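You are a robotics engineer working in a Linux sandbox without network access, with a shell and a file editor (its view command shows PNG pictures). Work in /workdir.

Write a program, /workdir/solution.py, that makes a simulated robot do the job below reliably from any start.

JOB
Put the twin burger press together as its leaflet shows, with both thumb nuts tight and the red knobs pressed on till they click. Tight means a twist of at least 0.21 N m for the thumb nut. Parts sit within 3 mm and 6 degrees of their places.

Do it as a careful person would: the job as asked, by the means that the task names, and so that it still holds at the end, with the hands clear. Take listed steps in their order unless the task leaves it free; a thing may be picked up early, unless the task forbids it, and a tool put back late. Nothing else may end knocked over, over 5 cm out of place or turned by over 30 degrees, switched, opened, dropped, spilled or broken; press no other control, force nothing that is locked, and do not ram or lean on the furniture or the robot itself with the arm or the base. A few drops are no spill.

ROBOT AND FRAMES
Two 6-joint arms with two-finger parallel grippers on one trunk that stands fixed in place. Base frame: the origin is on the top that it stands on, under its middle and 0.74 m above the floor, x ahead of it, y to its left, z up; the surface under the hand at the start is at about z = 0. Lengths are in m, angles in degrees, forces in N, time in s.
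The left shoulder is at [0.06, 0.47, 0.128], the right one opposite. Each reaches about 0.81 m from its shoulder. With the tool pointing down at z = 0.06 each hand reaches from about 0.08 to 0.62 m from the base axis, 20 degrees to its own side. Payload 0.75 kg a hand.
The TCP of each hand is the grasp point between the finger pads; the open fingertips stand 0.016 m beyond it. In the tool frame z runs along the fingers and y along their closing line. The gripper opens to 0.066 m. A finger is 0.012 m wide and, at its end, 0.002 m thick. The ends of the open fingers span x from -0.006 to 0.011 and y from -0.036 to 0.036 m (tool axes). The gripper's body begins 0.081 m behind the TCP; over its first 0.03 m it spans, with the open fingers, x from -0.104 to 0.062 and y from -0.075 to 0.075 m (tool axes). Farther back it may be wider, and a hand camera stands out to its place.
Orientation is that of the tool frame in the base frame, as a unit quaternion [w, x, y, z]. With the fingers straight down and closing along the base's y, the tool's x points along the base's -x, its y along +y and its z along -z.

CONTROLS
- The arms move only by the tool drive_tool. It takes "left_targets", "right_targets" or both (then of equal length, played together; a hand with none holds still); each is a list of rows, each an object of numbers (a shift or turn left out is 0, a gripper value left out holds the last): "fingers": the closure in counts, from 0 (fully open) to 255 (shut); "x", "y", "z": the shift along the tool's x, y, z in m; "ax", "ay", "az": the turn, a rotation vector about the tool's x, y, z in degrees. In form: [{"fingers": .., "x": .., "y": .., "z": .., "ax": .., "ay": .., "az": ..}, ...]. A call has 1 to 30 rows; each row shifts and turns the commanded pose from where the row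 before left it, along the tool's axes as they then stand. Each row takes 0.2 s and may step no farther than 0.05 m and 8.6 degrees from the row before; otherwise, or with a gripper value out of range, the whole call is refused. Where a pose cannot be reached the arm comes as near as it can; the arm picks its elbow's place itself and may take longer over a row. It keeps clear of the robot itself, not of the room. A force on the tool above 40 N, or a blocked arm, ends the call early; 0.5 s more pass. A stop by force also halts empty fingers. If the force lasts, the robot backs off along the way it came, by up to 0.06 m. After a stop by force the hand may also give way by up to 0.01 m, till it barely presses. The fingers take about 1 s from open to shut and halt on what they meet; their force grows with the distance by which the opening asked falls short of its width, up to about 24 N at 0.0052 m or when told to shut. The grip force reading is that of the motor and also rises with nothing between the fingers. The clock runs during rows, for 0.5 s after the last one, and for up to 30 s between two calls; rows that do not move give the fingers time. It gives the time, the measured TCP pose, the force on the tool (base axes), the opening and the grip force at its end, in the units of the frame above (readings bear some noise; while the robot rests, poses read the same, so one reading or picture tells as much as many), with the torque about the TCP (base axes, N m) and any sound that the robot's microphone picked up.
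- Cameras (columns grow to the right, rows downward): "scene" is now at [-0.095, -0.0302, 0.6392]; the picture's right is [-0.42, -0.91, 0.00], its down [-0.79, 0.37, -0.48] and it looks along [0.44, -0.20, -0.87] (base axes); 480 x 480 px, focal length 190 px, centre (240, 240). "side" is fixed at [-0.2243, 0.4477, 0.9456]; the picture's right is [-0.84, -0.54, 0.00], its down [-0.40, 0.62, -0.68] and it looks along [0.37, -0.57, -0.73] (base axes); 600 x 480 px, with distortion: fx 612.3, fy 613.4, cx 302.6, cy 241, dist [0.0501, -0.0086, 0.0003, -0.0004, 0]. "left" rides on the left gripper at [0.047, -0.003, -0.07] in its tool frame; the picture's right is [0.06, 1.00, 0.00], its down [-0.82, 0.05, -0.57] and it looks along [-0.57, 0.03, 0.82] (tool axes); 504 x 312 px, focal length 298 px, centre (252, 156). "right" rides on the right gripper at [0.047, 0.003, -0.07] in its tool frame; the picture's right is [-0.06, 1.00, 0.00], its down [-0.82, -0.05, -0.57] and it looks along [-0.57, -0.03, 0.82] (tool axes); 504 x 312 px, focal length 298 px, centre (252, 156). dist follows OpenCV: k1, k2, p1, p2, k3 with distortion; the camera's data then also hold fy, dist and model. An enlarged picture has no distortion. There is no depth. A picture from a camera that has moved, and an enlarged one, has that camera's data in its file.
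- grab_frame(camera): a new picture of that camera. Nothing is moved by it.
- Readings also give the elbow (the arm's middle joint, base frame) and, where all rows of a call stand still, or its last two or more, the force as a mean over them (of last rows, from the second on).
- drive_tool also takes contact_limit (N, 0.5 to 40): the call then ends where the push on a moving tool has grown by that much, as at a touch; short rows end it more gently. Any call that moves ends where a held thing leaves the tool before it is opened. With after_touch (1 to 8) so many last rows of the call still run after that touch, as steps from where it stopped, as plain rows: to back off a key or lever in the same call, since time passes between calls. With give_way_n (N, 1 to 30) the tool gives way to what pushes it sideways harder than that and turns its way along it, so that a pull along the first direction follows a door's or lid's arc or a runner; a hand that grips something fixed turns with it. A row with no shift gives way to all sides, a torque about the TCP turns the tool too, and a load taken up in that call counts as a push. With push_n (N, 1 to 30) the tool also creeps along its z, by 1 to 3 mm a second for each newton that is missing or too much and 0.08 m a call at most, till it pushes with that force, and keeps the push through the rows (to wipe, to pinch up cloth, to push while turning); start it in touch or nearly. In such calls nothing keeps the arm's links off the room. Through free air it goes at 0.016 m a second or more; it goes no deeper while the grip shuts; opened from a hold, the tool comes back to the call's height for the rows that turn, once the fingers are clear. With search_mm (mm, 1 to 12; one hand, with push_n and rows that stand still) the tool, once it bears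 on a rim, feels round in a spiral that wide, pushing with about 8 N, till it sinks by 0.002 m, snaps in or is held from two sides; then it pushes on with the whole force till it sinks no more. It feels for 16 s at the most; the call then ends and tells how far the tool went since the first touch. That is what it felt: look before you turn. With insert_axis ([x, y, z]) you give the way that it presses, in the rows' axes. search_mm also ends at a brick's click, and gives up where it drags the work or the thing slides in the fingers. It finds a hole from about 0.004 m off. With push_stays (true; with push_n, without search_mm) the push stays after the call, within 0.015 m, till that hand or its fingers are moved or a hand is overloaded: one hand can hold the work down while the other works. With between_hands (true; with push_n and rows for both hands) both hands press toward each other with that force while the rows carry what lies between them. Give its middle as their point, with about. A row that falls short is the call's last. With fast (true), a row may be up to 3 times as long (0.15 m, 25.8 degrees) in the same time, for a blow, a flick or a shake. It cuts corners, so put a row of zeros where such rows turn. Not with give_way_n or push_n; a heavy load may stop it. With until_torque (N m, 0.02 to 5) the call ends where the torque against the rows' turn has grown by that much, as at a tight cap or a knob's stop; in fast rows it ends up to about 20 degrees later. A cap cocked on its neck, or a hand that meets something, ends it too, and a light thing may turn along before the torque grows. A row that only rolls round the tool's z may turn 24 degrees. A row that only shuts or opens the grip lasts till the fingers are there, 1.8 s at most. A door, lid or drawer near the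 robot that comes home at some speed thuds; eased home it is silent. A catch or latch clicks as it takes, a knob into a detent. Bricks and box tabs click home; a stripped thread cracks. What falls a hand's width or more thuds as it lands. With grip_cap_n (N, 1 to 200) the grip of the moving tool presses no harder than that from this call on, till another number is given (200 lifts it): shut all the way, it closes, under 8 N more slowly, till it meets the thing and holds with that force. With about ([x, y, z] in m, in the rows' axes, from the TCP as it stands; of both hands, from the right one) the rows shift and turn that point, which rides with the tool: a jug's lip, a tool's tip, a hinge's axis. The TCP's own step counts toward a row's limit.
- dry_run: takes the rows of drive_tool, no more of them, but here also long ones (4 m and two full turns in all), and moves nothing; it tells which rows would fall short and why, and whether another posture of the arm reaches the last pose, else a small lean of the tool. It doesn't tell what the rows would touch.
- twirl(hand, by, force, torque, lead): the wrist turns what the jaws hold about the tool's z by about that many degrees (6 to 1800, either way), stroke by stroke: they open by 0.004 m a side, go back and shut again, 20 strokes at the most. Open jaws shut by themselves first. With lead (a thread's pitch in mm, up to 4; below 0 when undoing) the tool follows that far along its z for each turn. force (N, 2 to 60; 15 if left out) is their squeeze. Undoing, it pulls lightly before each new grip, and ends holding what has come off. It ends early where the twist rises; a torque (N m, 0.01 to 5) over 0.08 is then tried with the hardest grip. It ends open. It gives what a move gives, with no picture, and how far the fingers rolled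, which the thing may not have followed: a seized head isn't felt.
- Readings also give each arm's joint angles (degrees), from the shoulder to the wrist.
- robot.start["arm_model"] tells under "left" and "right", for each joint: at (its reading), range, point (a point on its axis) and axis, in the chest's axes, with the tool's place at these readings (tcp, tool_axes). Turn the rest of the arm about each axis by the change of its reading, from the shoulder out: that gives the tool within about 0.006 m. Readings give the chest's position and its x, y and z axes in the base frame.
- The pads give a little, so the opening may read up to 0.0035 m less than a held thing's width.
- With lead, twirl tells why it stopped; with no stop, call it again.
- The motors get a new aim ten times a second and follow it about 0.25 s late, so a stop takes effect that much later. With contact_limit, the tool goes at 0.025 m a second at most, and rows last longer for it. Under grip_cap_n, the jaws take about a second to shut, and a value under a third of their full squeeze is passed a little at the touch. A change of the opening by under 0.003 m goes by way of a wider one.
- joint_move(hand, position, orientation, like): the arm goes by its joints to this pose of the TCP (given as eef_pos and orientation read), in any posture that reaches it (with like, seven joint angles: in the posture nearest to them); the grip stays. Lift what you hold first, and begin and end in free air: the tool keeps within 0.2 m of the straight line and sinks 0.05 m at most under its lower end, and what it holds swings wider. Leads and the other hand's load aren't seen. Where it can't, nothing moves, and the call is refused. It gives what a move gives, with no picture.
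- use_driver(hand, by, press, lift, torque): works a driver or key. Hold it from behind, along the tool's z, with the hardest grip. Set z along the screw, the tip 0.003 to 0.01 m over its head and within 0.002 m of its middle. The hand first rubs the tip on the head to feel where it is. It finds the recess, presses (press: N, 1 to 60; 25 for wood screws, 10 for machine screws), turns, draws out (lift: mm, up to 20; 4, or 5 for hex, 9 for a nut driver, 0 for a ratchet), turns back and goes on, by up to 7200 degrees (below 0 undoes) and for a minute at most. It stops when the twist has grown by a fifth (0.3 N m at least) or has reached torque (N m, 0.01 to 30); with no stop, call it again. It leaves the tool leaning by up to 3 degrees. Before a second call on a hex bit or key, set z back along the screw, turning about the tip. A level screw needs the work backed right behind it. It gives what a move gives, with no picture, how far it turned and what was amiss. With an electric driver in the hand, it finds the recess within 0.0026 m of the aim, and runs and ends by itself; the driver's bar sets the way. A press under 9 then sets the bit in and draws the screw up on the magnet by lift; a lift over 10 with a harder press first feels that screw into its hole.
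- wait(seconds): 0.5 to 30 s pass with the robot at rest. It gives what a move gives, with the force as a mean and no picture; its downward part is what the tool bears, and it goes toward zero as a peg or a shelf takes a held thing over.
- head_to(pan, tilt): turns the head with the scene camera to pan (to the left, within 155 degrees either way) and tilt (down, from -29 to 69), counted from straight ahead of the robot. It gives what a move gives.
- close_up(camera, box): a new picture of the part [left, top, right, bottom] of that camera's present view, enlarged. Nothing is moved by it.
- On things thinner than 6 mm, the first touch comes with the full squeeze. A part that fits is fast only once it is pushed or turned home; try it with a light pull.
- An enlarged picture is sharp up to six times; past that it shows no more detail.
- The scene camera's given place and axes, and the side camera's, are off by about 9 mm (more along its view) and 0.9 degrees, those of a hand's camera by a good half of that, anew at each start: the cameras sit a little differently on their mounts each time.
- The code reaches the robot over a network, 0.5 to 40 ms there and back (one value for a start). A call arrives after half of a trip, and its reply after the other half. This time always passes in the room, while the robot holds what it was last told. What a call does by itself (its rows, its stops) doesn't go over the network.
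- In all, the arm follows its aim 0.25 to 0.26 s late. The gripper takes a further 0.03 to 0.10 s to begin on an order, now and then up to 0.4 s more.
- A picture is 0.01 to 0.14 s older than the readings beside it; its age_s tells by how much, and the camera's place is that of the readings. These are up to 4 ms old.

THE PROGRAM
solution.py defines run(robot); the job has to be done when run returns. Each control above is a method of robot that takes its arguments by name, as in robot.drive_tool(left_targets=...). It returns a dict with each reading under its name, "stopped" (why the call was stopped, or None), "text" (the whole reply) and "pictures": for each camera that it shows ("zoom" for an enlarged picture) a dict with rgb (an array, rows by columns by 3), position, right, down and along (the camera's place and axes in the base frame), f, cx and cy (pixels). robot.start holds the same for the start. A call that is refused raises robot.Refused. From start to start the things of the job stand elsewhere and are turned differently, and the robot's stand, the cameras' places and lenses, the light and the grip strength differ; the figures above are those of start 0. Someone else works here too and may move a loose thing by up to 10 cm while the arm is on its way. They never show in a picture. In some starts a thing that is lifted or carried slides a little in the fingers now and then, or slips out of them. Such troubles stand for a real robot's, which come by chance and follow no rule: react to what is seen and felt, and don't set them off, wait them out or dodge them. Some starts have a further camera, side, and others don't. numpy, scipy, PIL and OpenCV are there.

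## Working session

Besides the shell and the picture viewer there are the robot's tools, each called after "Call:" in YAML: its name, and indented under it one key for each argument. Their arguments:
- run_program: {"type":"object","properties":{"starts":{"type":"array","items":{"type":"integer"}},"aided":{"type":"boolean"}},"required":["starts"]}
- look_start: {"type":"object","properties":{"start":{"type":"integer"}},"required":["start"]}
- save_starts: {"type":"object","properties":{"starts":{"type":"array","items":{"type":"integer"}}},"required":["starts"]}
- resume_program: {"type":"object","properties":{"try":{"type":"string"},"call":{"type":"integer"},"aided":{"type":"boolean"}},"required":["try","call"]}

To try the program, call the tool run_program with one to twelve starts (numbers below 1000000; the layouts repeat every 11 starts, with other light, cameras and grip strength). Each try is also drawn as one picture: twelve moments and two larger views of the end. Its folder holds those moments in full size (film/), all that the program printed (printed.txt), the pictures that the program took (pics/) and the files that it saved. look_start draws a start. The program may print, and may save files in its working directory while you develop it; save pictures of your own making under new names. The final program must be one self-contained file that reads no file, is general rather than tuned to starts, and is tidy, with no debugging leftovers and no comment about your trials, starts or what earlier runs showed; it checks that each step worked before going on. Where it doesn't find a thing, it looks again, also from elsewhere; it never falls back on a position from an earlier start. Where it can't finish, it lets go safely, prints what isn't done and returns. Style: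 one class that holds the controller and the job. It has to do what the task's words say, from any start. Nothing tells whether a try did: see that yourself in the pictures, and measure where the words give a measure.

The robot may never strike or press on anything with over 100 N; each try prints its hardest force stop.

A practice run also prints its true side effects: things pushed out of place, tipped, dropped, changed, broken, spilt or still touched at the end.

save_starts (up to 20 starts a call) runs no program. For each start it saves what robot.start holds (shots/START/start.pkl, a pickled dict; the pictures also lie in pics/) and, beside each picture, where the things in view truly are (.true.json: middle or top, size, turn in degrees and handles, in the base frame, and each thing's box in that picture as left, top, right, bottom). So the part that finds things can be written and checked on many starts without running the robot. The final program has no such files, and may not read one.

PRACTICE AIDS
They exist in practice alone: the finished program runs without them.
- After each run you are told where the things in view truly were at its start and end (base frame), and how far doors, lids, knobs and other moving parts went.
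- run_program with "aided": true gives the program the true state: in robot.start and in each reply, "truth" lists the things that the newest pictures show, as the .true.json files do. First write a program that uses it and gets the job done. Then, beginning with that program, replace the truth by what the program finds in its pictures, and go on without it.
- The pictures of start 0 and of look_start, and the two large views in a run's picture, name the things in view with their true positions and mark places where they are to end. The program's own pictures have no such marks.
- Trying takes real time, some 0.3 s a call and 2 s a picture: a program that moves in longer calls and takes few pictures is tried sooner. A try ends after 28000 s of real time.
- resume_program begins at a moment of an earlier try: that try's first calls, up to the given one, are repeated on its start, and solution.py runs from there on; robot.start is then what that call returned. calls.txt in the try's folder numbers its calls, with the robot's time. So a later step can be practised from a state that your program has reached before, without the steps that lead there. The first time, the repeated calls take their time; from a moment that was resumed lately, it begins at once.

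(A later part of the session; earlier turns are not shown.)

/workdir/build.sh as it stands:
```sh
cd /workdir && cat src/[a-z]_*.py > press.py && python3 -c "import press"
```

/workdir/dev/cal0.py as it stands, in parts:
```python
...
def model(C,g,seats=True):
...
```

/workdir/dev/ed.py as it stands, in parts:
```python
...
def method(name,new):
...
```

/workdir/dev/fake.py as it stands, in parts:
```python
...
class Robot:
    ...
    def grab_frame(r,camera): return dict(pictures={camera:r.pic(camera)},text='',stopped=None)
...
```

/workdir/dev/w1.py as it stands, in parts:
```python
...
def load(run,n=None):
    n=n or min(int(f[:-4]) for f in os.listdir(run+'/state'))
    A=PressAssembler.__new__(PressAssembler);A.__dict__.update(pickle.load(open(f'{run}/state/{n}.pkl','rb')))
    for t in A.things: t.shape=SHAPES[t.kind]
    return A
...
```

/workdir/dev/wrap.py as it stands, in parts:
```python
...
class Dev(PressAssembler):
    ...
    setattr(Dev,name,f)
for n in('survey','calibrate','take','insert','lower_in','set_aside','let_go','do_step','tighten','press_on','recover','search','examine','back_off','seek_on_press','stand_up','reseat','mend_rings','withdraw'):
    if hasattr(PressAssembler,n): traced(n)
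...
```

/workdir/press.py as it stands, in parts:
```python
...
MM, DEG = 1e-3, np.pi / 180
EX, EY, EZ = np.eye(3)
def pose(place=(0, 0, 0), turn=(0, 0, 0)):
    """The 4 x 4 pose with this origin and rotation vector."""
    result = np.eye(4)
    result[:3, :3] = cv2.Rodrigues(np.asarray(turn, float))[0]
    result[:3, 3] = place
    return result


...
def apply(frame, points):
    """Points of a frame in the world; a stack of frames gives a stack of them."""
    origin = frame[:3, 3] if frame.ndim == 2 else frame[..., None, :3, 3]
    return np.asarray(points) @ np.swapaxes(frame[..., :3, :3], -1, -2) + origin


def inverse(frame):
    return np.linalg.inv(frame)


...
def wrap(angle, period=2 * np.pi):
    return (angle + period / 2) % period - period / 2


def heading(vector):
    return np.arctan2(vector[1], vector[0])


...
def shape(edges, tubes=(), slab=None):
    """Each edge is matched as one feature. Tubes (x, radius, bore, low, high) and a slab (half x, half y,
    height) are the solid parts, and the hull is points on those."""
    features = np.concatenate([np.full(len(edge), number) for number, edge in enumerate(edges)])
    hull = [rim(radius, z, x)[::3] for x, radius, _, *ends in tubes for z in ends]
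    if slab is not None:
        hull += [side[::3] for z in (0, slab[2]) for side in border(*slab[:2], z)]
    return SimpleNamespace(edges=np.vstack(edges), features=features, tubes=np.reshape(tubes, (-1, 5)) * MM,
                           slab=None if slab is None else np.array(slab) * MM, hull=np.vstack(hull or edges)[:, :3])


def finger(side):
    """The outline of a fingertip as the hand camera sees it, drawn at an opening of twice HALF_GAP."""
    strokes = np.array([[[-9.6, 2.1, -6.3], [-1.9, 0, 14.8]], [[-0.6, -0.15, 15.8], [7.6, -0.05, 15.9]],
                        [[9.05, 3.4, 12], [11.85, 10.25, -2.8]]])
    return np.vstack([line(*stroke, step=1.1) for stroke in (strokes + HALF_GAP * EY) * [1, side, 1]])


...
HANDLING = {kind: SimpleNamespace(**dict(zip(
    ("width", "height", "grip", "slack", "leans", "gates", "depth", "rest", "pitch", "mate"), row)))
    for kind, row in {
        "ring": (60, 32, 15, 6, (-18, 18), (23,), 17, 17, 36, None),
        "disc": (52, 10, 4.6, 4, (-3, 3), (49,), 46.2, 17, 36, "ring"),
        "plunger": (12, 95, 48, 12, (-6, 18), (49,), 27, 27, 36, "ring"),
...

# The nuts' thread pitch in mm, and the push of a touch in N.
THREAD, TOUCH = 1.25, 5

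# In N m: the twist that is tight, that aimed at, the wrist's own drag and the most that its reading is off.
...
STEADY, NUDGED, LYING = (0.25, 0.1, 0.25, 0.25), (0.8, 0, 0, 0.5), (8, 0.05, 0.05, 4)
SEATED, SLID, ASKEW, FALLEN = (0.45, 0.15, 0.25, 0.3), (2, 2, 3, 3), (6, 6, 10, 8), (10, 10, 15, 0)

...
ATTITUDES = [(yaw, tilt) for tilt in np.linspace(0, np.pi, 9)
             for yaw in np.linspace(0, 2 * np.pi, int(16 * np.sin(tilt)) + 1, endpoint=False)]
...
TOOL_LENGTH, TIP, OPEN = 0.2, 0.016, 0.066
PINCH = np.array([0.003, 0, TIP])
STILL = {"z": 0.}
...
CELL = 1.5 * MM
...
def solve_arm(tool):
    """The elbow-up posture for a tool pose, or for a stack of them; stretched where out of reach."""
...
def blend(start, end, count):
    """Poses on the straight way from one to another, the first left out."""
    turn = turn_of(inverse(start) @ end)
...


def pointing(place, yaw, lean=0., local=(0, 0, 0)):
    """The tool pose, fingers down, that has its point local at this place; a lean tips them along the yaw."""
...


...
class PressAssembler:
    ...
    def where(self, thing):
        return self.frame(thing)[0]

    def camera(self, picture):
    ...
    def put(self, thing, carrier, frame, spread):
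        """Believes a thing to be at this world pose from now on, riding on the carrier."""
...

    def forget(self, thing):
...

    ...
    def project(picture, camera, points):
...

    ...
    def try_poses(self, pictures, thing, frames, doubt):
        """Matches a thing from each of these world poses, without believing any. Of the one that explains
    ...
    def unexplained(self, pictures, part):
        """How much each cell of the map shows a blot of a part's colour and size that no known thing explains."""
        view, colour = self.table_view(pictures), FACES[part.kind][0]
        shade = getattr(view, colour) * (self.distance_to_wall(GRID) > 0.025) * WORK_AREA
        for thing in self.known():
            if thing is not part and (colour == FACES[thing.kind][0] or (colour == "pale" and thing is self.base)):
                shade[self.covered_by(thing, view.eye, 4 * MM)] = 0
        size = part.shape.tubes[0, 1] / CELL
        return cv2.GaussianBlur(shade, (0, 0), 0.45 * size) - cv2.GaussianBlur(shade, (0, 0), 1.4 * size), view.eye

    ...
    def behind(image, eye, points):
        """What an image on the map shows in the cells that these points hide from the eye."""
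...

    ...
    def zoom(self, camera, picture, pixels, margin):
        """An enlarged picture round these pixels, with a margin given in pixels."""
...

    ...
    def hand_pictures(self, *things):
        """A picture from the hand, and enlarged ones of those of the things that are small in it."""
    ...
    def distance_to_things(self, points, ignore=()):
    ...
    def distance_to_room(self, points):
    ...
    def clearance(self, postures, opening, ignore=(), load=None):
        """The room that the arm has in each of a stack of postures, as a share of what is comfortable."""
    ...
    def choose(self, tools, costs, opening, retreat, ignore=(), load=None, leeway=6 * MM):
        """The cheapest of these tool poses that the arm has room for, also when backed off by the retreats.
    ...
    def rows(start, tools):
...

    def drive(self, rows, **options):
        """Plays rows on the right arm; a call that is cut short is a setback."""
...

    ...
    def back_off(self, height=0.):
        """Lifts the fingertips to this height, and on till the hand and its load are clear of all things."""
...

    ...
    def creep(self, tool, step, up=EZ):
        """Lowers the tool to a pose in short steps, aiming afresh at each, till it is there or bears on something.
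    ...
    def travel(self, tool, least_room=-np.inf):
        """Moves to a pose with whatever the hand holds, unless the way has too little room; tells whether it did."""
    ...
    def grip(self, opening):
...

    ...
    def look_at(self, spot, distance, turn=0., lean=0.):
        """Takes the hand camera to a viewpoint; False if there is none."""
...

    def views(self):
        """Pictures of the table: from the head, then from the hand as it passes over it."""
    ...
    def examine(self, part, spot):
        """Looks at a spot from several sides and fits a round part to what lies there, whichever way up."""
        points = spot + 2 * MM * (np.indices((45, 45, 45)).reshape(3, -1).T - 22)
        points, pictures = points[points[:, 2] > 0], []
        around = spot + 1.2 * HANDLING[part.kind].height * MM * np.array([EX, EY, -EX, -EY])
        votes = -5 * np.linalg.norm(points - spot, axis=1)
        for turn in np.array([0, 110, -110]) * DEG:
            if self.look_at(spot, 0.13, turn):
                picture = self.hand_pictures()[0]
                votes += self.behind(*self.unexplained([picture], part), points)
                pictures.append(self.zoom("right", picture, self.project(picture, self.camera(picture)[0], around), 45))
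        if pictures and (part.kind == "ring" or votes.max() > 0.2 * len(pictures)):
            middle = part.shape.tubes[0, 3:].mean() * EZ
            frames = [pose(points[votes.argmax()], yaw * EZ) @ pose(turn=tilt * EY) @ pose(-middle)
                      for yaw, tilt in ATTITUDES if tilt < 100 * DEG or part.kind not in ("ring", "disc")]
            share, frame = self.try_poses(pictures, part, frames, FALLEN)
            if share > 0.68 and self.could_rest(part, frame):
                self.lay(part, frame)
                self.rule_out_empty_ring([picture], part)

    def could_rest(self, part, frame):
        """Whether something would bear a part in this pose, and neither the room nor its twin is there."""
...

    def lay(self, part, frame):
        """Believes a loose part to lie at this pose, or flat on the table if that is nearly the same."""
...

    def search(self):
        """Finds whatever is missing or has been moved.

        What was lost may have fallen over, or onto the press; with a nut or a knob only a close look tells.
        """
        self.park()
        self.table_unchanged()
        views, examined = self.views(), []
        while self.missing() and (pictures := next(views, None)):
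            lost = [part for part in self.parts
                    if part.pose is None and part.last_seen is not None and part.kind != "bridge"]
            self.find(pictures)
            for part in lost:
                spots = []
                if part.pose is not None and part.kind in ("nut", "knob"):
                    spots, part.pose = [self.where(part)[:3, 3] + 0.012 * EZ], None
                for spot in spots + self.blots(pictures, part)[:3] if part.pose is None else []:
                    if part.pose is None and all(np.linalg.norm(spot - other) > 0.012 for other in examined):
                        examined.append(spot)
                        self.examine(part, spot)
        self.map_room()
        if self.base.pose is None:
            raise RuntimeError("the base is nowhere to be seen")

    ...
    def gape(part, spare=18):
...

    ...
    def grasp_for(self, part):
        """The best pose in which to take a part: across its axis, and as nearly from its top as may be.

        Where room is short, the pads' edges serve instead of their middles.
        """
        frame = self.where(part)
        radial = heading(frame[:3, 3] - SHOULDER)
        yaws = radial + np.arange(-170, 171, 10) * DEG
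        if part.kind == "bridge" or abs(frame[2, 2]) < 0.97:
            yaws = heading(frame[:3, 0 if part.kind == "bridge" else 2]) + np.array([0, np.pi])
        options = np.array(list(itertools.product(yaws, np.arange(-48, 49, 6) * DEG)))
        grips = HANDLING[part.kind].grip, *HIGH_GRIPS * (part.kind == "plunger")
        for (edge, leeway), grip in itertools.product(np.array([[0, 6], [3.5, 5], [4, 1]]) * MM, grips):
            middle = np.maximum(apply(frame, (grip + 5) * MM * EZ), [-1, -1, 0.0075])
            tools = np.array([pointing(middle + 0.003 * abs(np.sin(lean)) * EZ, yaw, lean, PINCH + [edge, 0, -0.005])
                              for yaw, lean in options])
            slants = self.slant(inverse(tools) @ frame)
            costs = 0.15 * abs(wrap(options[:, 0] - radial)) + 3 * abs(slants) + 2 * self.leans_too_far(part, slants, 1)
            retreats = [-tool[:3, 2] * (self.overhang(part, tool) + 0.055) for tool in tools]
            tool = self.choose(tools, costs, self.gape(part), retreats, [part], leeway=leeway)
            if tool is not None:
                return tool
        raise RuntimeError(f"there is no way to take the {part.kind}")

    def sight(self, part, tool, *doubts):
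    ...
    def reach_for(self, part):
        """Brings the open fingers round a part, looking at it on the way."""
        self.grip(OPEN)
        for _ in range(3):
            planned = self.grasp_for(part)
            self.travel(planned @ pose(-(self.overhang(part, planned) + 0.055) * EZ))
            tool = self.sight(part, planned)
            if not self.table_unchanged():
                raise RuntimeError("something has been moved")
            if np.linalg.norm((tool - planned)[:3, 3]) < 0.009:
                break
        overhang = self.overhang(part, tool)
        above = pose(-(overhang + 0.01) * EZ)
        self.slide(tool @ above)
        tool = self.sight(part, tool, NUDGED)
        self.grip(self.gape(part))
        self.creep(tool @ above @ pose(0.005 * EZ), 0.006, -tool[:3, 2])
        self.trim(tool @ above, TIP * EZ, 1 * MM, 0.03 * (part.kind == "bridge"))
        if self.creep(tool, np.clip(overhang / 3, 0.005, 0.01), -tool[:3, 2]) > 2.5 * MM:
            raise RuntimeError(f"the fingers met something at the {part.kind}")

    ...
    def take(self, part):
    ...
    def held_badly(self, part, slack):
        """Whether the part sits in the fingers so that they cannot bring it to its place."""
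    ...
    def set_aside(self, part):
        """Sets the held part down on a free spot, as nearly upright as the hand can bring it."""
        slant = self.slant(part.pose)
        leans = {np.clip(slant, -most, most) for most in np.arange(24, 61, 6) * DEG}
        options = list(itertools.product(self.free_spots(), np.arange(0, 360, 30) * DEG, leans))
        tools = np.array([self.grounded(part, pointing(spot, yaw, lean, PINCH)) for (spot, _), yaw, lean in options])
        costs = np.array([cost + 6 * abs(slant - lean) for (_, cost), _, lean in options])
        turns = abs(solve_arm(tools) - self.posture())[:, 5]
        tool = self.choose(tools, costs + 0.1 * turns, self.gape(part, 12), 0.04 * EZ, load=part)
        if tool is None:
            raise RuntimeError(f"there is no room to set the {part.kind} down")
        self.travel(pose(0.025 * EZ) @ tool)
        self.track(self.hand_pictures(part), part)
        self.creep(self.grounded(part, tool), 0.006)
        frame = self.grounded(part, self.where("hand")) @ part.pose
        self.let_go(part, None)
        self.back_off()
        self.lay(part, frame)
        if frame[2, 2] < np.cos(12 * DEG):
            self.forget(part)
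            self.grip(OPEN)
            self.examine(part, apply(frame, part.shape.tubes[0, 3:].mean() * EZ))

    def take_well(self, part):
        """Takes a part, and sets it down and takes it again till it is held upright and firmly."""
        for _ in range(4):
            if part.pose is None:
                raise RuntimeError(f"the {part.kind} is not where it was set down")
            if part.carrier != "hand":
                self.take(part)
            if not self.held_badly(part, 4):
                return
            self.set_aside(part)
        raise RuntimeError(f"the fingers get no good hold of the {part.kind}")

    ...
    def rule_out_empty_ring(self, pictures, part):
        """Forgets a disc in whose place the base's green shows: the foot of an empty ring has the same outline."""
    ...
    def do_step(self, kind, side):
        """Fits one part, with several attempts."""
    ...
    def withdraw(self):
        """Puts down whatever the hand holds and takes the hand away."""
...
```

```bash
cd /workdir && cp -r src src_v4 && python3 - <<'E'
import sys; sys.path.insert(0,'dev'); from ed import *
sub('''    return SimpleNamespace(edges=np.vstack(edges), features=features, tubes=np.reshape(tubes, (-1, 5)) * MM,
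                           slab=None if slab is None else np.array(slab) * MM, hull=np.vstack(hull or edges)[:, :3])
''','''    return SimpleNamespace(edges=np.vstack(edges), features=features, tubes=np.reshape(tubes, (-1, 5)) * MM,
                           slab=None if slab is None else np.array(slab) * MM, hull=np.vstack(hull or edges)[:, :3])


def body_of(model):
    """The middle and the half width of a shape's slab, or else of its first tube."""
    if model.slab is not None:
        return model.slab[2] / 2 * EZ, model.slab[1]
    return model.tubes[0, 3:].mean() * EZ, model.tubes[0, 1]
''')
sub("size = part.shape.tubes[0, 1] / CELL","size = body_of(part.shape)[1] / CELL")
sub("self.examine(part, apply(frame, part.shape.tubes[0, 3:].mean() * EZ))","self.examine(part, apply(frame, body_of(part.shape)[0]))")
method('examine','''
    def votes(self, evidence, points):
        """How much these points show as a blot, as a mean over several views."""
        return np.mean([self.behind(score, eye, points) for score, eye in evidence], 0)

    def round_poses(self, part, spot, evidence):
        """Poses of a round part's middle, in all attitudes, where the views agree on a blot near this spot."""
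        points = spot + 2 * MM * (np.indices((45, 45, 45)).reshape(3, -1).T - 22)
        points = points[points[:, 2] > 0]
        votes = self.votes(evidence, points) - 1.7 * np.linalg.norm(points - spot, axis=1)
        return [pose(points[votes.argmax()], yaw * EZ) @ pose(turn=tilt * EY) for yaw, tilt in ATTITUDES
                if (part.kind == "ring" or votes.max() > 0.2) and (tilt < 100 * DEG or part.kind not in FLAT)]

    def bridge_poses(self, spot, evidence):
        """Poses of the bridge's middle, rolled in steps, along the line on which the views agree most."""
        points = spot * [1, 1, 0] + 4 * MM * (np.indices((41, 41, 30)).reshape(3, -1).T - [20, 20, -1])
        points = points[np.argsort(-self.votes(evidence, points))[:400:5]]
        turns = np.array([pose(turn=yaw * EZ) @ pose(turn=pitch * EY)
                          for yaw in np.arange(0, 180, 3) * DEG for pitch in np.arange(-48, 49, 6) * DEG])
        lines = points[:, None, None] + turns[:, None, :3, 0] * np.linspace(-0.2, 0.2, 41)[:, None]
        votes = ndimage.uniform_filter1d(np.where(lines[..., 2] > 0, self.votes(evidence, lines), -1), 21,
                                         mode="constant", cval=-1)
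        best = np.unravel_index(votes.argmax(), votes.shape)
        return [pose(lines[best]) @ turns[best[1]] @ pose(shift * MM * EX, roll * DEG * EX)
                for shift in (0, 15, -15, 30, -30) for roll in range(-90, 91, 30) if votes.max() > 0.08]

    def examine(self, part, spot):
        """Looks at a spot from several sides and fits a part to what lies there, whichever way up."""
        distance, size = (0.24, 0.2) if part.kind == "bridge" else (0.13, 1.2 * HANDLING[part.kind].height * MM)
        around, evidence, pictures = spot + size * np.array([EX, EY, -EX, -EY]), [], []
        for turn in np.array([0, 110, -110]) * DEG:
            if self.look_at(spot, distance, turn):
                picture = self.hand_pictures()[0]
                evidence.append(self.unexplained([picture], part))
                pictures.append(self.zoom("right", picture, self.project(picture, self.camera(picture)[0], around), 45))
        if pictures:
            frames = self.bridge_poses(spot, evidence) if part.kind == "bridge" else self.round_poses(part, spot, evidence)
            share, frame = self.try_poses(pictures, part, [f @ pose(-body_of(part.shape)[0]) for f in frames], FALLEN)
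            if share > 0.68 and self.could_rest(part, frame):
                self.lay(part, frame)
                self.rule_out_empty_ring([picture], part)
''')
sub('part.kind not in FLAT','part.kind not in ("ring", "disc")')
sub('''            lost = [part for part in self.parts
                    if part.pose is None and part.last_seen is not None and part.kind != "bridge"]
''','''            lost = [part for part in self.parts if part.pose is None and part.last_seen is not None]
''')
sub("SEATED, SLID, ASKEW, FALLEN = (0.45, 0.15, 0.25, 0.3), (2, 2, 3, 3), (6, 6, 10, 8), (10, 10, 15, 0)","SEATED, SLID, ASKEW, FALLEN = (0.45, 0.15, 0.25, 0.3), (2, 2, 3, 3), (6, 6, 10, 8), (10, 10, 15, 5)")
sub('''            if tool is not None:
                return tool
        raise RuntimeError(f"there is no way to take the {part.kind}")
''','''            if tool is not None:
                return tool
        return None
''')
sub('''            planned = self.grasp_for(part)
''','''            planned = self.grasp_for(part)
            if planned is None:
                raise RuntimeError(f"there is no way to take the {part.kind}")
''')
method('take_well','''
    def lies_awkwardly(self, part):
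        """Whether a part is a bridge on edge, or lies on the table where the hand has too little room for it."""
        frame = self.where(part)
        if part.kind == "bridge" and abs(frame[2, 1]) > np.sin(20 * DEG):
            return True
        if apply(frame, part.shape.hull)[:, 2].min() > 5 * MM or (part.kind == "plunger" and frame[2, 2] > 0.9):
            return False
        tool = self.grasp_for(part)
        return tool is None or self.clearance(solve_arm(tool), self.gape(part), [part]) < 0.3

    def draw_clear(self, part):
        """Sets the shut fingertips on a part and draws it toward open table, which also lays a bridge flat."""
        frame, long = self.where(part), part.kind == "bridge"
        hull = apply(frame, part.shape.hull)
        ways = np.array([pose(turn=yaw * EZ)[:3, 0] for yaw in np.arange(0, 360, 15) * DEG])
        path = hull + np.linspace(0.25, 1, 4)[:, None, None, None] * PULL * ways[:, None]
        gaps = np.minimum(self.distance_to_things(path, [part]), self.distance_to_room(path))
        way = ways[(np.exp(-gaps / 0.02).max(2).mean(0) - 0.3 * long * abs(ways @ frame[:3, 2])).argmin()]
        weights = np.exp(hull @ (EZ - long * frame[2, 0] * frame[:3, 0]) / (1.5 * MM))
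        top = np.average(hull, 0, weights)
        options = np.array(list(itertools.product(
            (0, 0.06, -0.06) if long else (0,), np.arange(0, 360, 20) * DEG, np.arange(-30, 31, 10) * DEG)))
        tools = [pointing(top + shift * frame[:3, 0], yaw, lean, PINCH) for shift, yaw, lean in options]
        tool = self.choose(tools, abs(options) @ [20, 0, 2], 0, 0.04 * EZ, [part])
        if tool is None:
            raise RuntimeError(f"the {part.kind} is out of the hand's reach")
        self.grip(0)
        self.travel(pose(0.03 * EZ) @ tool)
        self.creep(tool, 0.008)
        self.put(part, None, pose(PULL * way) @ frame, SLID)
        self.forget(part)
        self.drive([STILL] * 3 + self.rows(tool, blend(tool, pose(PULL * way) @ tool, 15)), push_n=TOUCH)
        self.back_off(top[2] + 0.03)
        self.grip(OPEN)
        self.search()

    def take_well(self, part):
        """Takes a part, and sets it down and takes it again till it is held upright and firmly."""
        for _ in range(5):
            if part.pose is None:
                raise RuntimeError(f"the {part.kind} is not where it was left")
            if part.carrier != "hand" and self.lies_awkwardly(part):
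                self.draw_clear(part)
                continue
            if part.carrier != "hand":
                self.take(part)
            if not self.held_badly(part, 4):
                return
            self.set_aside(part)
        raise RuntimeError(f"the fingers get no good hold of the {part.kind}")
''')
sub('''# The nuts' thread pitch in mm, and the push of a touch in N.
THREAD, TOUCH = 1.25, 5
''','''# The nuts' thread pitch in mm, the push of a touch in N, and how far a part is drawn out of a tight spot.
THREAD, TOUCH, PULL = 1.25, 5, 0.06
''')
s=open('dev/wrap.py').read().replace("'mend_rings','withdraw')","'mend_rings','withdraw','draw_clear')");open('dev/wrap.py','w').write(s)
E
sh build.sh; cat > dev/b1.py <<'E'
"""Practice only: lets the bridge fall during its carry, again and again."""
import sys; sys.path[:0]=['/workdir','/workdir/dev']
import wrap as W, numpy as np, stress, pickle, glob, os
from press import *
def count():
    n=int(open('/workdir/dev/n.txt').read());open('/workdir/dev/n.txt','w').write(str(n+1));return n
def truth(A):
    base=A.where(A.base)
    t=[t for t in A.robot.grab_frame(camera='scene')['truth'] if t['name']=='press bridge']
    return ' '.join(f"{(apply(inverse(base),x['centre'])/MM).round().astype(int)} yaw {wrap(x['yaw']*DEG-heading(base[:3,0]),np.pi)/DEG:.0f} tilt {x['tilt']} z {x['foot_top_z']}" for x in t)
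class Drop(stress.Stress):
    drops=0;armed=False
    def follow(s,postures):
        if s.armed and len(postures)>9: s.left=int(s.rng.uniform(.4,.95)*len(postures));s.armed=False
        super().follow(postures)
    def insert(s,part,side):
        s.armed=s.drops>0;s.drops-=1;s.left=None
        try: super().insert(part,side)
        finally: s.armed=False;s.left=None
    def search(s):
        super().search();print('  truth',truth(s),'| found',s.parts[0].pose is not None)
def job(A):
    seed=count();A.rng=np.random.default_rng(seed);A.step='bridge';A.drops=4;print('seed',seed)
    assert A.parts[0].kind=='bridge'
    try: W.Dev.do_step(A,'bridge',0);print('fitted')
    except RuntimeError as e: print('Giving up',e)
    A.withdraw()
STATES=[('048_start15',391),('048_start16',382),('038_start7',408),('048_start14',443),('037_start3',396)]
def state_for(robot):
    def off(st):
        r=pickle.load(open(f'/workdir/runs/{st[0]}/state/{st[1]}.pkl','rb'))['reading']
        return abs(r['clock']-robot.start['clock'])
    return min(STATES,key=off)
def run(robot): W.run(robot,job,state_for(robot),cls=Drop)
E
echo 0 > dev/n.txt
```

```text
(no output)
```

Call:
resume_program:
  try: "048_start15"
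  call: 392
  aided: true

```text
start 15: the program ran to its end; ended at 841 s after 285 calls; force stops 0; side effects: bp bridge was dropped, not set down; picture: runs/051_start15/film.png
truly, at the start (base frame, m): press base middle [0.192, -0.173, 0.051], turned -17.0 degrees; press bridge middle [0.398, -0.017, 0.005], turned -87.0 degrees; mould ring middle [0.356, -0.303, 0.016], turned 26.0 degrees; mould disc middle [0.32, 0.099, 0.005], turned 172.0 degrees; press plunger middle [0.212, -0.021, 0.047], turned -147.0 degrees; mould ring middle [0.328, 0.001, 0.016], turned -100.0 degrees; mould disc middle [0.22, 0.095, 0.005], turned 48.0 degrees; press plunger middle [0.107, -0.301, 0.047], turned -123.0 degrees; thumb nut middle [0.005, -0.355, 0.008], turned -100.0 degrees; push knob middle [0.495, -0.429, 0.013], turned -101.0 degrees; thumb nut middle [0.323, -0.485, 0.008], turned -39.0 degrees; push knob middle [0.198, -0.426, 0.013], turned -134.0 degrees; pump stand middle [0.333, 0.41, 0.02], turned -90.0 degrees; pump barrel middle [0.419, 0.265, 0.067], turned 90.0 degrees; pump barrel middle [0.371, 0.265, 0.067], turned 90.0 degrees; pump plunger middle [0.323, 0.265, 0.061], turned 90.0 degrees
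truly, at the end (base frame, m): press base middle [0.192, -0.173, 0.051], turned -17.0 degrees; press bridge middle [0.227, -0.048, 0.017], turned 82.0 degrees; mould ring middle [0.225, -0.184, 0.033], turned 119.0 degrees; press plunger middle [0.225, -0.184, 0.074], turned -71.0 degrees; mould ring middle [0.157, -0.164, 0.033], turned -136.0 degrees; press plunger middle [0.156, -0.163, 0.074], turned -27.0 degrees; thumb nut middle [0.005, -0.355, 0.008], turned -100.0 degrees; push knob middle [0.495, -0.429, 0.013], turned -101.0 degrees; thumb nut middle [0.323, -0.485, 0.008], turned -39.0 degrees; push knob middle [0.198, -0.426, 0.013], turned -134.0 degrees; pump stand middle [0.333, 0.41, 0.02], turned -90.0 degrees; pump barrel middle [0.419, 0.265, 0.067], turned 90.0 degrees; pump barrel middle [0.371, 0.265, 0.067], turned 90.0 degrees; pump plunger middle [0.323, 0.265, 0.061], turned 90.0 degrees; drip pan middle [0.216, 0.41, 0.008], turned -92.0 degrees; sauce pump leaflet middle [0.649, 0.41, 0.133], turned -90.0 degrees
seed 0
Setback with a bridge: the arm stopped: INJECTED drop.
  truth [-24 -78  16] yaw -26 tilt 11 z [0.0, 0.032] | found True
Setback with a bridge: the arm stopped: INJECTED drop.
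  truth [-15 -98   5] yaw 1 tilt 0 z [0.0, 0.01] | found True
Setback with a bridge: the arm stopped: INJECTED drop.
  truth [-29 -99  16] yaw -50 tilt 173 z [0.0, 0.031] | found True
Setback with a bridge: the bridge is not where it was.
  truth [ -29 -100   16] yaw -50 tilt 173 z [0.0, 0.031] | found True
Setback with a bridge: the bridge is not where it was.
  truth [ -29 -100   16] yaw -50 tilt 173 z [0.0, 0.031] | found True
Setback with a bridge: the arm stopped: INJECTED drop.
  truth [  -1 -134   17] yaw -82 tilt 6 z [0.0, 0.033] | found True
Setback with a bridge: the bridge is not where it was.
  truth [  -1 -134   17] yaw -82 tilt 6 z [0.0, 0.033] | found True
Setback with a bridge: the bridge is not where it was.
  truth [  -2 -134   17] yaw -83 tilt 6 z [0.0, 0.033] | found True
Setback with a bridge: the bridge is not where it was.
Giving up the bridge could not be fitted
```

```bash
cd /workdir && W=170 dev/L 051_start15 412 600 | grep -v -E "choose|>> (back_off|search|recover|let_go|seek)|FORGET"
```

```text
 414 500.5 fit#114 bridge ok 0.98 at [395.5 -19.2 30.8] d [0.3 -0.3 0.1] tilt [-0.4 0.3] in hand [3.4 -0.2 16.1] 0 
 414 500.5 >> insert bridge 0
 418 508.7 DROP bridge from [197.7 -162.7 165.1] open 0.0 truth [234 -108 16] t11
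 418 508.7 !! insert the arm stopped: INJECTED drop
 429 523.5 fit#115 bridge NO 0.24 at [189.6 -176.7 80.] d [0. 0. 0.] tilt [-0.1 -0.] on base [0. -0. 80.] 
 429 523.5 fit#116 bridge NO 0.24 at [189.6 -176.7 80.] d [0. 0. 0.] tilt [-0.1 -0.] on base [0. -0. 80.] 
 429 523.5 fit#117 bridge NO 0.26 at [189.5 -176.7 121.5] d [0. 0. 0.] tilt [-0.1 -0.] on base [0. 0. 121.5] 
 429 523.5 fit#118 bridge NO 0.18 at [189.5 -176.7 108.] d [0. 0. 0.] tilt [-0.1 -0.] on base [0. -0. 108.] 
 429 523.5 fit#119 bridge NO 0.16 at [189.5 -176.7 102.] d [0. 0. 0.] tilt [-0.1 -0.] on base [0. 0. 102.] 
 429 523.5 fit#120 bridge NO 0.33 at [189.6 -176.7 80.] d [0. 0. 0.] tilt [-0.1 -0.] on base [0. -0. 80.] 
 429 523.5 fit#121 bridge NO 0.33 at [189.6 -176.7 80.] d [0. 0. 0.] tilt [-0.1 -0.] on base [0. -0. 80.] 
 429 523.5 fit#122 bridge NO 0.10 at [189.5 -176.7 121.5] d [0. 0. 0.] tilt [-0.1 -0.] on base [0. 0. 121.5] 
 429 523.5 fit#123 bridge NO 0.13 at [189.5 -176.7 108.] d [0. 0. 0.] tilt [-0.1 -0.] on base [0. -0. 108.] 
 429 523.5 fit#124 bridge NO 0.19 at [189.5 -176.7 102.] d [0. 0. 0.] tilt [-0.1 -0.] on base [0. 0. 102.] 
 438 533.4 fit#125 bridge NO 0.64 at [239.3 -110.9 0.] d [0. 0. 0.] tilt [0. 0.] 
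 438 533.4 fit#126 bridge NO 0.64 at [227.8 -101.3 0.] d [0. 0. 0.] tilt [0. 0.] 
 438 533.4 fit#127 bridge NO 0.33 at [250.8 -120.6 0.] d [0. 0. 0.] tilt [0. 0.] 
 438 533.4 fit#128 bridge NO 0.26 at [216.3 -91.6 0.] d [0. 0. 0.] tilt [0. 0.] 
 438 533.4 fit#129 bridge NO 0.27 at [262.3 -130.2 0.] d [0. 0. 0.] tilt [0. 0.] 
 438 533.4 fit#130 bridge NO 0.31 at [204.8 -82. 0.] d [0. 0. 0.] tilt [0. 0.] 
 438 533.4 fit#131 bridge NO 0.31 at [273.8 -139.9 0.] d [0. 0. 0.] tilt [0. 0.] 
 438 533.4 blots bridge [284 -143 12] [179 -61 12] [318 -173 12] [250 -121 12] [225 -99 12] [-75 -402 12] [-75 -314 12] [215 219 12] [-77 -136 12]
 438 533.4 >> examine bridge
 451 559.5 try#132 bridge n=35 8s 1.00 tilt 11 yaw 75 [230 -113 10] top 1.00
 451 559.5 LAY bridge [229.8 -112.6 10.5] tilt 11 yaw 75
 451 559.5 >> mend_rings
 456 576.1 fit#134 ring ok 0.87 at [154.5 -167.6 16.9] d [-0. 0. -0.] tilt [-0.1 -0.2] on base [36.3 0.7 16.9] 
 456 576.1 fit#135 ring ok 0.96 at [224.2 -186.2 17.1] d [-0. 0. 0.] tilt [-0.1 -0.2] on base [-35.9 -0. 17.1] 
 457 576.1 >> take bridge
 462 585.7 fit#136 bridge ok 1.00 at [230.8 -111.7 11.] d [0.9 0.9 0.5] tilt [2.9 10.7] 
 465 588.6 fit#137 bridge ok 1.00 at [230.8 -111.6 11.1] d [0. 0.1 0.1] tilt [3. 10.7] 
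 475 602.2 fit#138 bridge ok 0.98 at [226.6 -108.9 36.3] d [-0.5 -0.8 -0.] tilt [2.9 10.8] in hand [3.2 -0.9 19.] 12 
 475 602.2 >> insert bridge 0
 477 605.2 CALL drive_tool {} heard: thud tool [196. -165.3 182.2] open 0.0372
 479 607.9 DROP bridge from [194.8 -163.1 162.2] open 0.0 truth [230 -86 5] t0
 479 607.9 !! insert the arm stopped: INJECTED drop
 490 623.2 fit#139 bridge NO 0.16 at [189.1 -176.7 80.] d [0. 0. 0.] tilt [-0.1 -0.] on base [0. 0. 80.] 
 490 623.2 fit#140 bridge NO 0.16 at [189.1 -176.7 80.] d [0. 0. 0.] tilt [-0.1 -0.] on base [0. 0. 80.] 
 490 623.2 fit#141 bridge NO 0.24 at [189.1 -176.7 121.5] d [0. 0. 0.] tilt [-0.1 -0.] on base [0. 0. 121.5] 
 490 623.2 fit#142 bridge NO 0.16 at [189.1 -176.7 108.] d [0. 0. 0.] tilt [-0.1 -0.] on base [0. 0. 108.] 
 490 623.2 fit#143 bridge NO 0.15 at [189.1 -176.7 102.] d [0. 0. 0.] tilt [-0.1 -0.] on base [0. 0. 102.] 
 490 623.2 fit#144 bridge NO 0.21 at [189.1 -176.7 80.] d [0. 0. 0.] tilt [-0.1 -0.] on base [0. 0. 80.] 
 490 623.2 fit#145 bridge NO 0.21 at [189.1 -176.7 80.] d [0. 0. 0.] tilt [-0.1 -0.] on base [0. 0. 80.] 
 490 623.2 fit#146 bridge NO 0.28 at [189.1 -176.7 121.5] d [0. 0. 0.] tilt [-0.1 -0.] on base [0. 0. 121.5] 
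 490 623.2 fit#147 bridge NO 0.22 at [189.1 -176.7 108.] d [0. 0. 0.] tilt [-0.1 -0.] on base [0. 0. 108.] 
 490 623.2 fit#148 bridge NO 0.19 at [189.1 -176.7 102.] d [0. 0. 0.] tilt [-0.1 -0.] on base [0. 0. 102.] 
 499 632.6 fit#149 bridge ok 1.00 at [227.4 -87.7 0.] d [1.4 -0.4 0.] tilt [-0. 0.] 
 499 632.6 >> mend_rings
 504 640.8 fit#151 ring ok 0.87 at [154. -167.7 16.9] d [-0. -0. -0.] tilt [-0.1 -0.2] on base [36.3 0.7 16.9] 
 504 640.8 fit#152 ring ok 0.97 at [223.7 -186.2 17.1] d [-0. 0. 0.] tilt [-0.1 -0.1] on base [-35.8 0. 17.] 
 505 640.8 >> take bridge
 509 647.5 fit#153 bridge ok 1.00 at [225.9 -88.6 -0.] d [-1.5 -0.9 -0.] tilt [-0. 0.] 
 512 650.4 fit#154 bridge ok 1.00 at [226.1 -88.6 -0.] d [0.2 0. 0.] tilt [-0. 0.] 
 521 662.7 fit#155 bridge ok 1.00 at [225.2 -89.6 25.7] d [-0.4 0.3 0.1] tilt [0.3 0.1] in hand [4. -0.3 17.3] 0 
 521 662.7 >> insert bridge 0
 525 671.1 DROP bridge from [192.4 -116.9 156.3] open 0.0 truth [244 -89 16] t173
 525 671.1 !! insert the arm stopped: INJECTED drop
 537 681.6 fit#156 bridge ok 0.83 at [246.5 -89.1 0.] d [-1.7 2.6 0.] tilt [0. 0.] 
 537 681.6 >> mend_rings
 542 689.3 fit#158 ring ok 0.91 at [153.9 -167.8 16.9] d [-0. -0. -0.] tilt [-0. -0.2] on base [36.3 0.6 16.9] 
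 542 689.3 fit#159 ring ok 0.96 at [222.8 -187.2 17.] d [-0. -0. 0.] tilt [-0.2 -0.2] on base [-35.3 0.9 17.] 
 543 689.3 >> take bridge
 547 694.2 fit#160 bridge ok 0.78 at [240. -86.9 -0.] d [-6.5 2.2 -0.] tilt [-0. 0.] 
 550 697.0 fit#161 bridge NO 0.56 0.62 at [240. -86.9 -0.] d [0. 0. 0.] tilt [-0. 0.] 
 550 697.0 !! take the bridge is not where it was
 562 707.5 fit#162 bridge ok 0.82 at [246.4 -89.1 0.] d [-1.7 2.6 0.] tilt [0. 0.] 
 563 707.5 >> take bridge
 567 717.9 fit#163 bridge ok 0.69 at [240.5 -85.5 -0.] d [-6. 3.6 -0.] tilt [-0. 0.] 
 570 720.8 fit#164 bridge NO 0.62 0.64 at [240.5 -85.5 -0.] d [0. 0. 0.] tilt [-0. 0.] 
 570 720.8 !! take the bridge is not where it was
 582 731.4 fit#165 bridge ok 0.82 at [246.4 -89.1 0.] d [-1.7 2.6 0.] tilt [0. 0.] 
 583 731.4 >> take bridge
 587 741.4 fit#166 bridge ok 0.69 at [240.8 -85.3 0.] d [-5.6 3.9 -0.] tilt [-0. 0.] 
 590 744.2 fit#167 bridge ok 0.67 0.65 at [241.3 -83.4 0.] d [0.5 1.9 0.] tilt [-0. 0.] 
 598 755.5 fit#168 bridge ok 0.57 0.79 at [243.3 -84.8 29.6] d [2.2 -0.3 4.2] tilt [-0.2 2.1] in hand [4.5 -1.8 14.1] 2 
 598 755.5 >> insert bridge 0
```

```bash
cd /workdir && python3 - <<'E'
import cv2,numpy as np,glob
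ims=[]
for n in (511,512,513,589,590,591):
    for f in glob.glob(f'runs/051_start15/pics/*.png'): pass
fs=sorted(glob.glob('runs/051_start15/pics/*_right.png'))
print([f.split('/')[-1][:3] for f in fs])
E
sed -n '510,516p;590,598p' runs/051_start15/calls.txt | tr '\n' ';'
```

```text
['439', '446', '449', '460', '472', '475', '489', '493', '498', '503', '511', '514', '525', '537', '540', '554', '561', '564', '573', '595', '602', '605', '623', '626', '644', '647', '655', '678', '696', '699', '717', '720']
510 641.6 s dry_run;511 642.6 s drive_tool;512 642.6 s dry_run;513 647.5 s drive_tool;514 647.5 s grab_frame;515 647.6 s close_up;516 650.4 s drive_tool;590 732.0 s close_up;591 734.5 s grab_frame;592 734.6 s dry_run;593 735.5 s drive_tool;594 735.5 s dry_run;595 741.4 s drive_tool;596 741.4 s grab_frame;597 741.5 s close_up;598 744.2 s drive_tool;
```

```bash
cd /workdir && ls runs/051_start15/pics/*.png | sed 's/.*\///' | awk '$0>"560" && $0<"660"' | tr '\n' ' '; python3 - <<'E'
import cv2,numpy as np,glob
P='runs/051_start15/pics/'
def z(n):
    return cv2.imread(sorted(f for f in glob.glob(P+'*.png') if int(f.split('/')[-1][:3])>=n)[0])
cv2.imwrite('tmp/a.png',np.vstack([np.hstack([z(561),z(562)]),np.hstack([z(644),z(645)])]))
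E
```

```text
561_right.png 562_zoom.png 564_right.png 573_right.png 579_scene.png 585_zoom.png 586_zoom.png 587_zoom.png 588_zoom.png 589_zoom.png 590_zoom.png 591_zoom.png 592_scene.png 595_right.png 596_zoom.png 597_zoom.png 602_right.png 603_zoom.png 605_right.png 611_zoom.png 612_zoom.png 613_zoom.png 614_zoom.png 615_zoom.png 616_zoom.png 617_zoom.png 618_scene.png 623_right.png 624_zoom.png 626_right.png 632_zoom.png 633_zoom.png 634_zoom.png 635_zoom.png 636_zoom.png 637_zoom.png 638_zoom.png 639_scene.png 644_right.png 645_zoom.png 647_right.png 655_right.png Traceback (most recent call last):
  File "<stdin>", line 5, in <module>
    return _nx.concatenate(arrs, 1, dtype=dtype, casting=casting)
           ~~~~~~~~~~~~~~~^^^^^^^^^^^^^^^^^^^^^^^^^^^^^^^^^^^^^^^
ValueError: all the input array dimensions except for the concatenation axis must match exactly, but along dimension 0, the array at index 0 has size 312 and the array at index 1 has size 480
```

View /workdir/tmp/a.png

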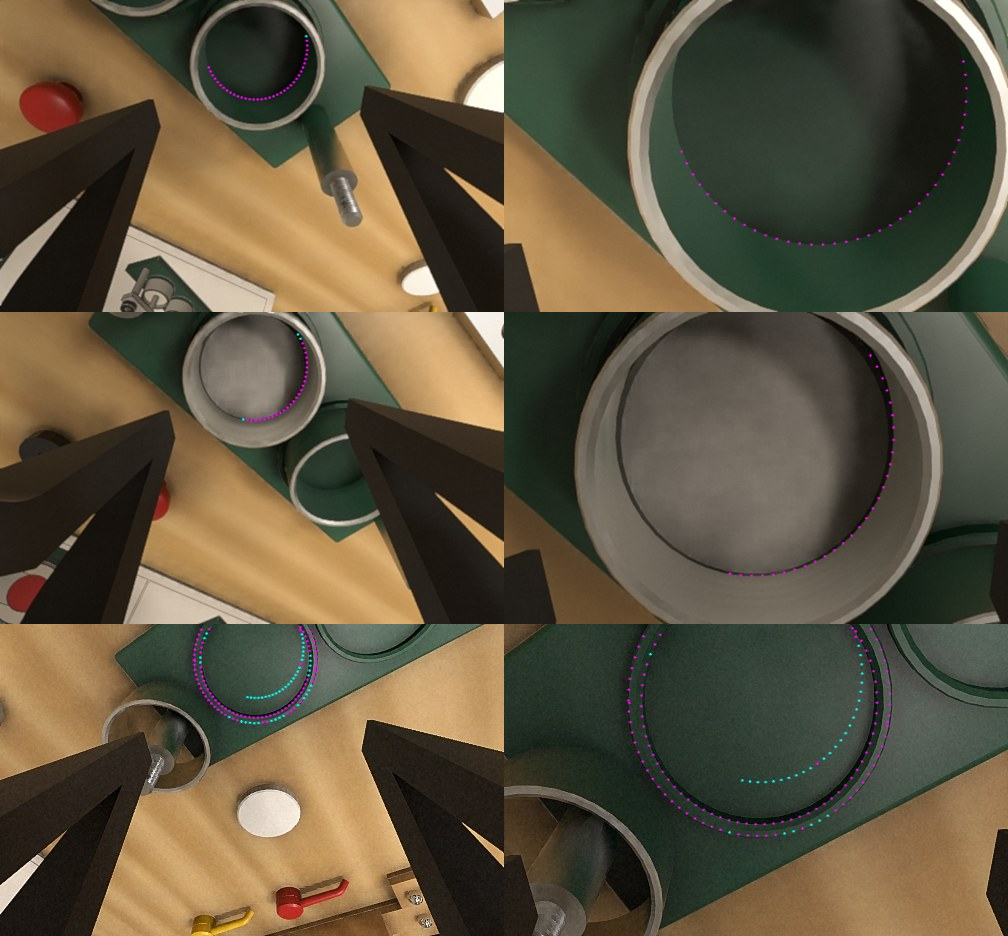

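```bash
cd /workdir && python3 - <<'E'
import cv2,numpy as np
P='runs/051_start15/pics/'
z=lambda n: cv2.resize(cv2.imread(P+n+'.png'),(504,312))
cv2.imwrite('tmp/a.png',np.hstack([z('564_right'),z('647_right')]))
E
```

```text
(no output)
```

View /workdir/tmp/a.png

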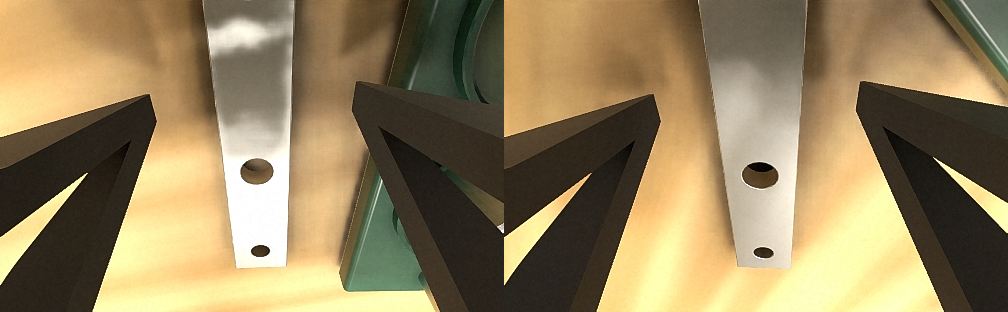

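```bash
cd /workdir && python3 - <<'E'
import cv2,numpy as np,glob
P='runs/051_start15/pics/'
a=cv2.imread(P+'449_right.png');b=cv2.imread(P+'647_right.png');c=cv2.imread(P+'514_right.png')
f=lambda im:cv2.resize(im[140:280,205:315],None,fx=3,fy=3,interpolation=cv2.INTER_CUBIC)
cv2.imwrite('tmp/a.png',np.hstack([f(a),f(c),f(b)]))
E
```

```text
(no output)
```

View /workdir/tmp/a.png

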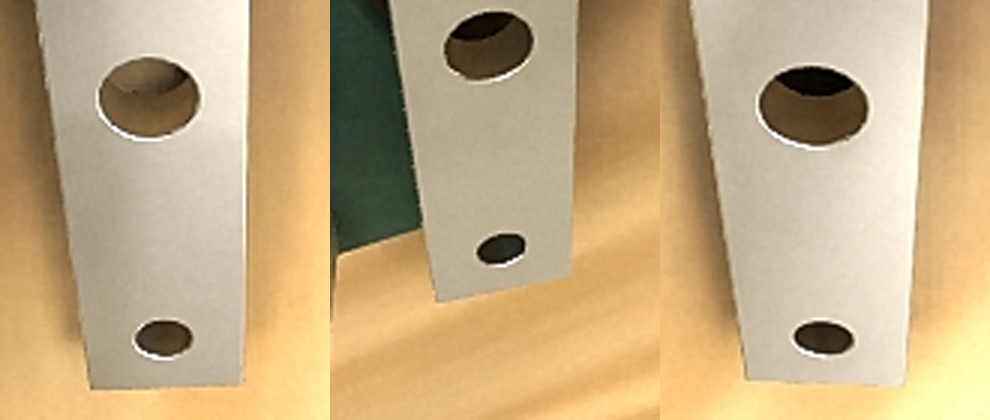

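```bash
cd /workdir && python3 - <<'E'
import sys; sys.path.insert(0,'dev'); from ed import *
sub('''if part.pose is not None and part.kind in ("nut", "knob"):''','''if part.pose is not None and part.kind in ("bridge", "nut", "knob"):''')
sub('''onto the press; with a nut or a knob only a close look tells.''','''onto the press; with some kinds only a close look tells.''')
E
sh build.sh; cat > dev/S <<'E'
#!/bin/sh
# S RUN [from] [to] : a very short log
W=${W:-150} /workdir/dev/L $1 $2 $3 | grep -v -E "choose q|>> (back_off|search|recover|let_go|seek|lower_in|mend_rings)|FORGET|NO .* on base|bridge NO 0\.[0-9]+ at|ring ok|blots"
E
chmod +x dev/S
```

```text
(no output)
```

Call:
resume_program:
  try: "048_start15"
  call: 392
  aided: true

```text
start 15: the program ran to its end; ended at 784 s after 202 calls; force stops 0; side effects: none; picture: runs/052_start15/film.png
truly, at the start (base frame, m): press base middle [0.192, -0.173, 0.051], turned -17.0 degrees; press bridge middle [0.398, -0.017, 0.005], turned -87.0 degrees; mould ring middle [0.356, -0.303, 0.016], turned 26.0 degrees; mould disc middle [0.32, 0.099, 0.005], turned 172.0 degrees; press plunger middle [0.212, -0.021, 0.047], turned -147.0 degrees; mould ring middle [0.328, 0.001, 0.016], turned -100.0 degrees; mould disc middle [0.22, 0.095, 0.005], turned 48.0 degrees; press plunger middle [0.107, -0.301, 0.047], turned -123.0 degrees; thumb nut middle [0.005, -0.355, 0.008], turned -100.0 degrees; push knob middle [0.495, -0.429, 0.013], turned -101.0 degrees; thumb nut middle [0.323, -0.485, 0.008], turned -39.0 degrees; push knob middle [0.198, -0.426, 0.013], turned -134.0 degrees; pump stand middle [0.333, 0.41, 0.02], turned -90.0 degrees; pump barrel middle [0.419, 0.265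, 0.067], turned 90.0 degrees; pump barrel middle [0.371, 0.265, 0.067], turned 90.0 degrees; pump plunger middle [0.323, 0.265, 0.061], turned 90.0 degrees
truly, at the end (base frame, m): press base middle [0.192, -0.173, 0.051], turned -17.0 degrees; press bridge middle [0.191, -0.181, 0.054], turned 49.0 degrees; mould ring middle [0.226, -0.184, 0.033], turned 120.0 degrees; press plunger middle [0.227, -0.184, 0.074], turned -72.0 degrees; mould ring middle [0.157, -0.164, 0.033], turned -136.0 degrees; press plunger middle [0.156, -0.163, 0.074], turned -28.0 degrees; thumb nut middle [0.005, -0.355, 0.008], turned -100.0 degrees; push knob middle [0.495, -0.429, 0.013], turned -101.0 degrees; thumb nut middle [0.323, -0.485, 0.008], turned -39.0 degrees; push knob middle [0.198, -0.426, 0.013], turned -134.0 degrees; pump stand middle [0.333, 0.41, 0.02], turned -90.0 degrees; pump barrel middle [0.419, 0.265, 0.067], turned 90.0 degrees; pump barrel middle [0.371, 0.265, 0.067], turned 90.0 degrees; pump plunger middle [0.323, 0.265, 0.061], turned 90.0 degrees; drip pan middle [0.216, 0.41, 0.008], turned -92.0 degrees; sauce pump leaflet middle [0.649, 0.41, 0.133], turned -90.0 degrees
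seed 1
Setback with a bridge: the arm stopped: INJECTED drop.
  truth [-25 -88   5] yaw -11 tilt 180 z [0.0, 0.01] | found True
Setback with a bridge: the arm stopped: INJECTED drop.
  truth [-3  4 54] yaw 65 tilt 180 z [0.049, 0.059] | found True
Setback with a bridge: there is no way to take the bridge.
  truth [-3  3 54] yaw 65 tilt 180 z [0.049, 0.059] | found True
Setback with a bridge: there is no way to take the bridge.
  truth [-3  4 54] yaw 65 tilt 180 z [0.049, 0.059] | found True
Setback with a bridge: there is no way to take the bridge.
  truth [-3  4 54] yaw 65 tilt 180 z [0.049, 0.059] | found True
Setback with a bridge: there is no way to take the bridge.
  truth [-3  4 54] yaw 65 tilt 180 z [0.049, 0.059] | found True
Setback with a bridge: there is no way to take the bridge.
  truth [-3  4 54] yaw 65 tilt 180 z [0.049, 0.059] | found True
Setback with a bridge: there is no way to take the bridge.
  truth [-3  4 54] yaw 65 tilt 180 z [0.049, 0.059] | found True
Setback with a bridge: there is no way to take the bridge.
Giving up the bridge could not be fitted
```

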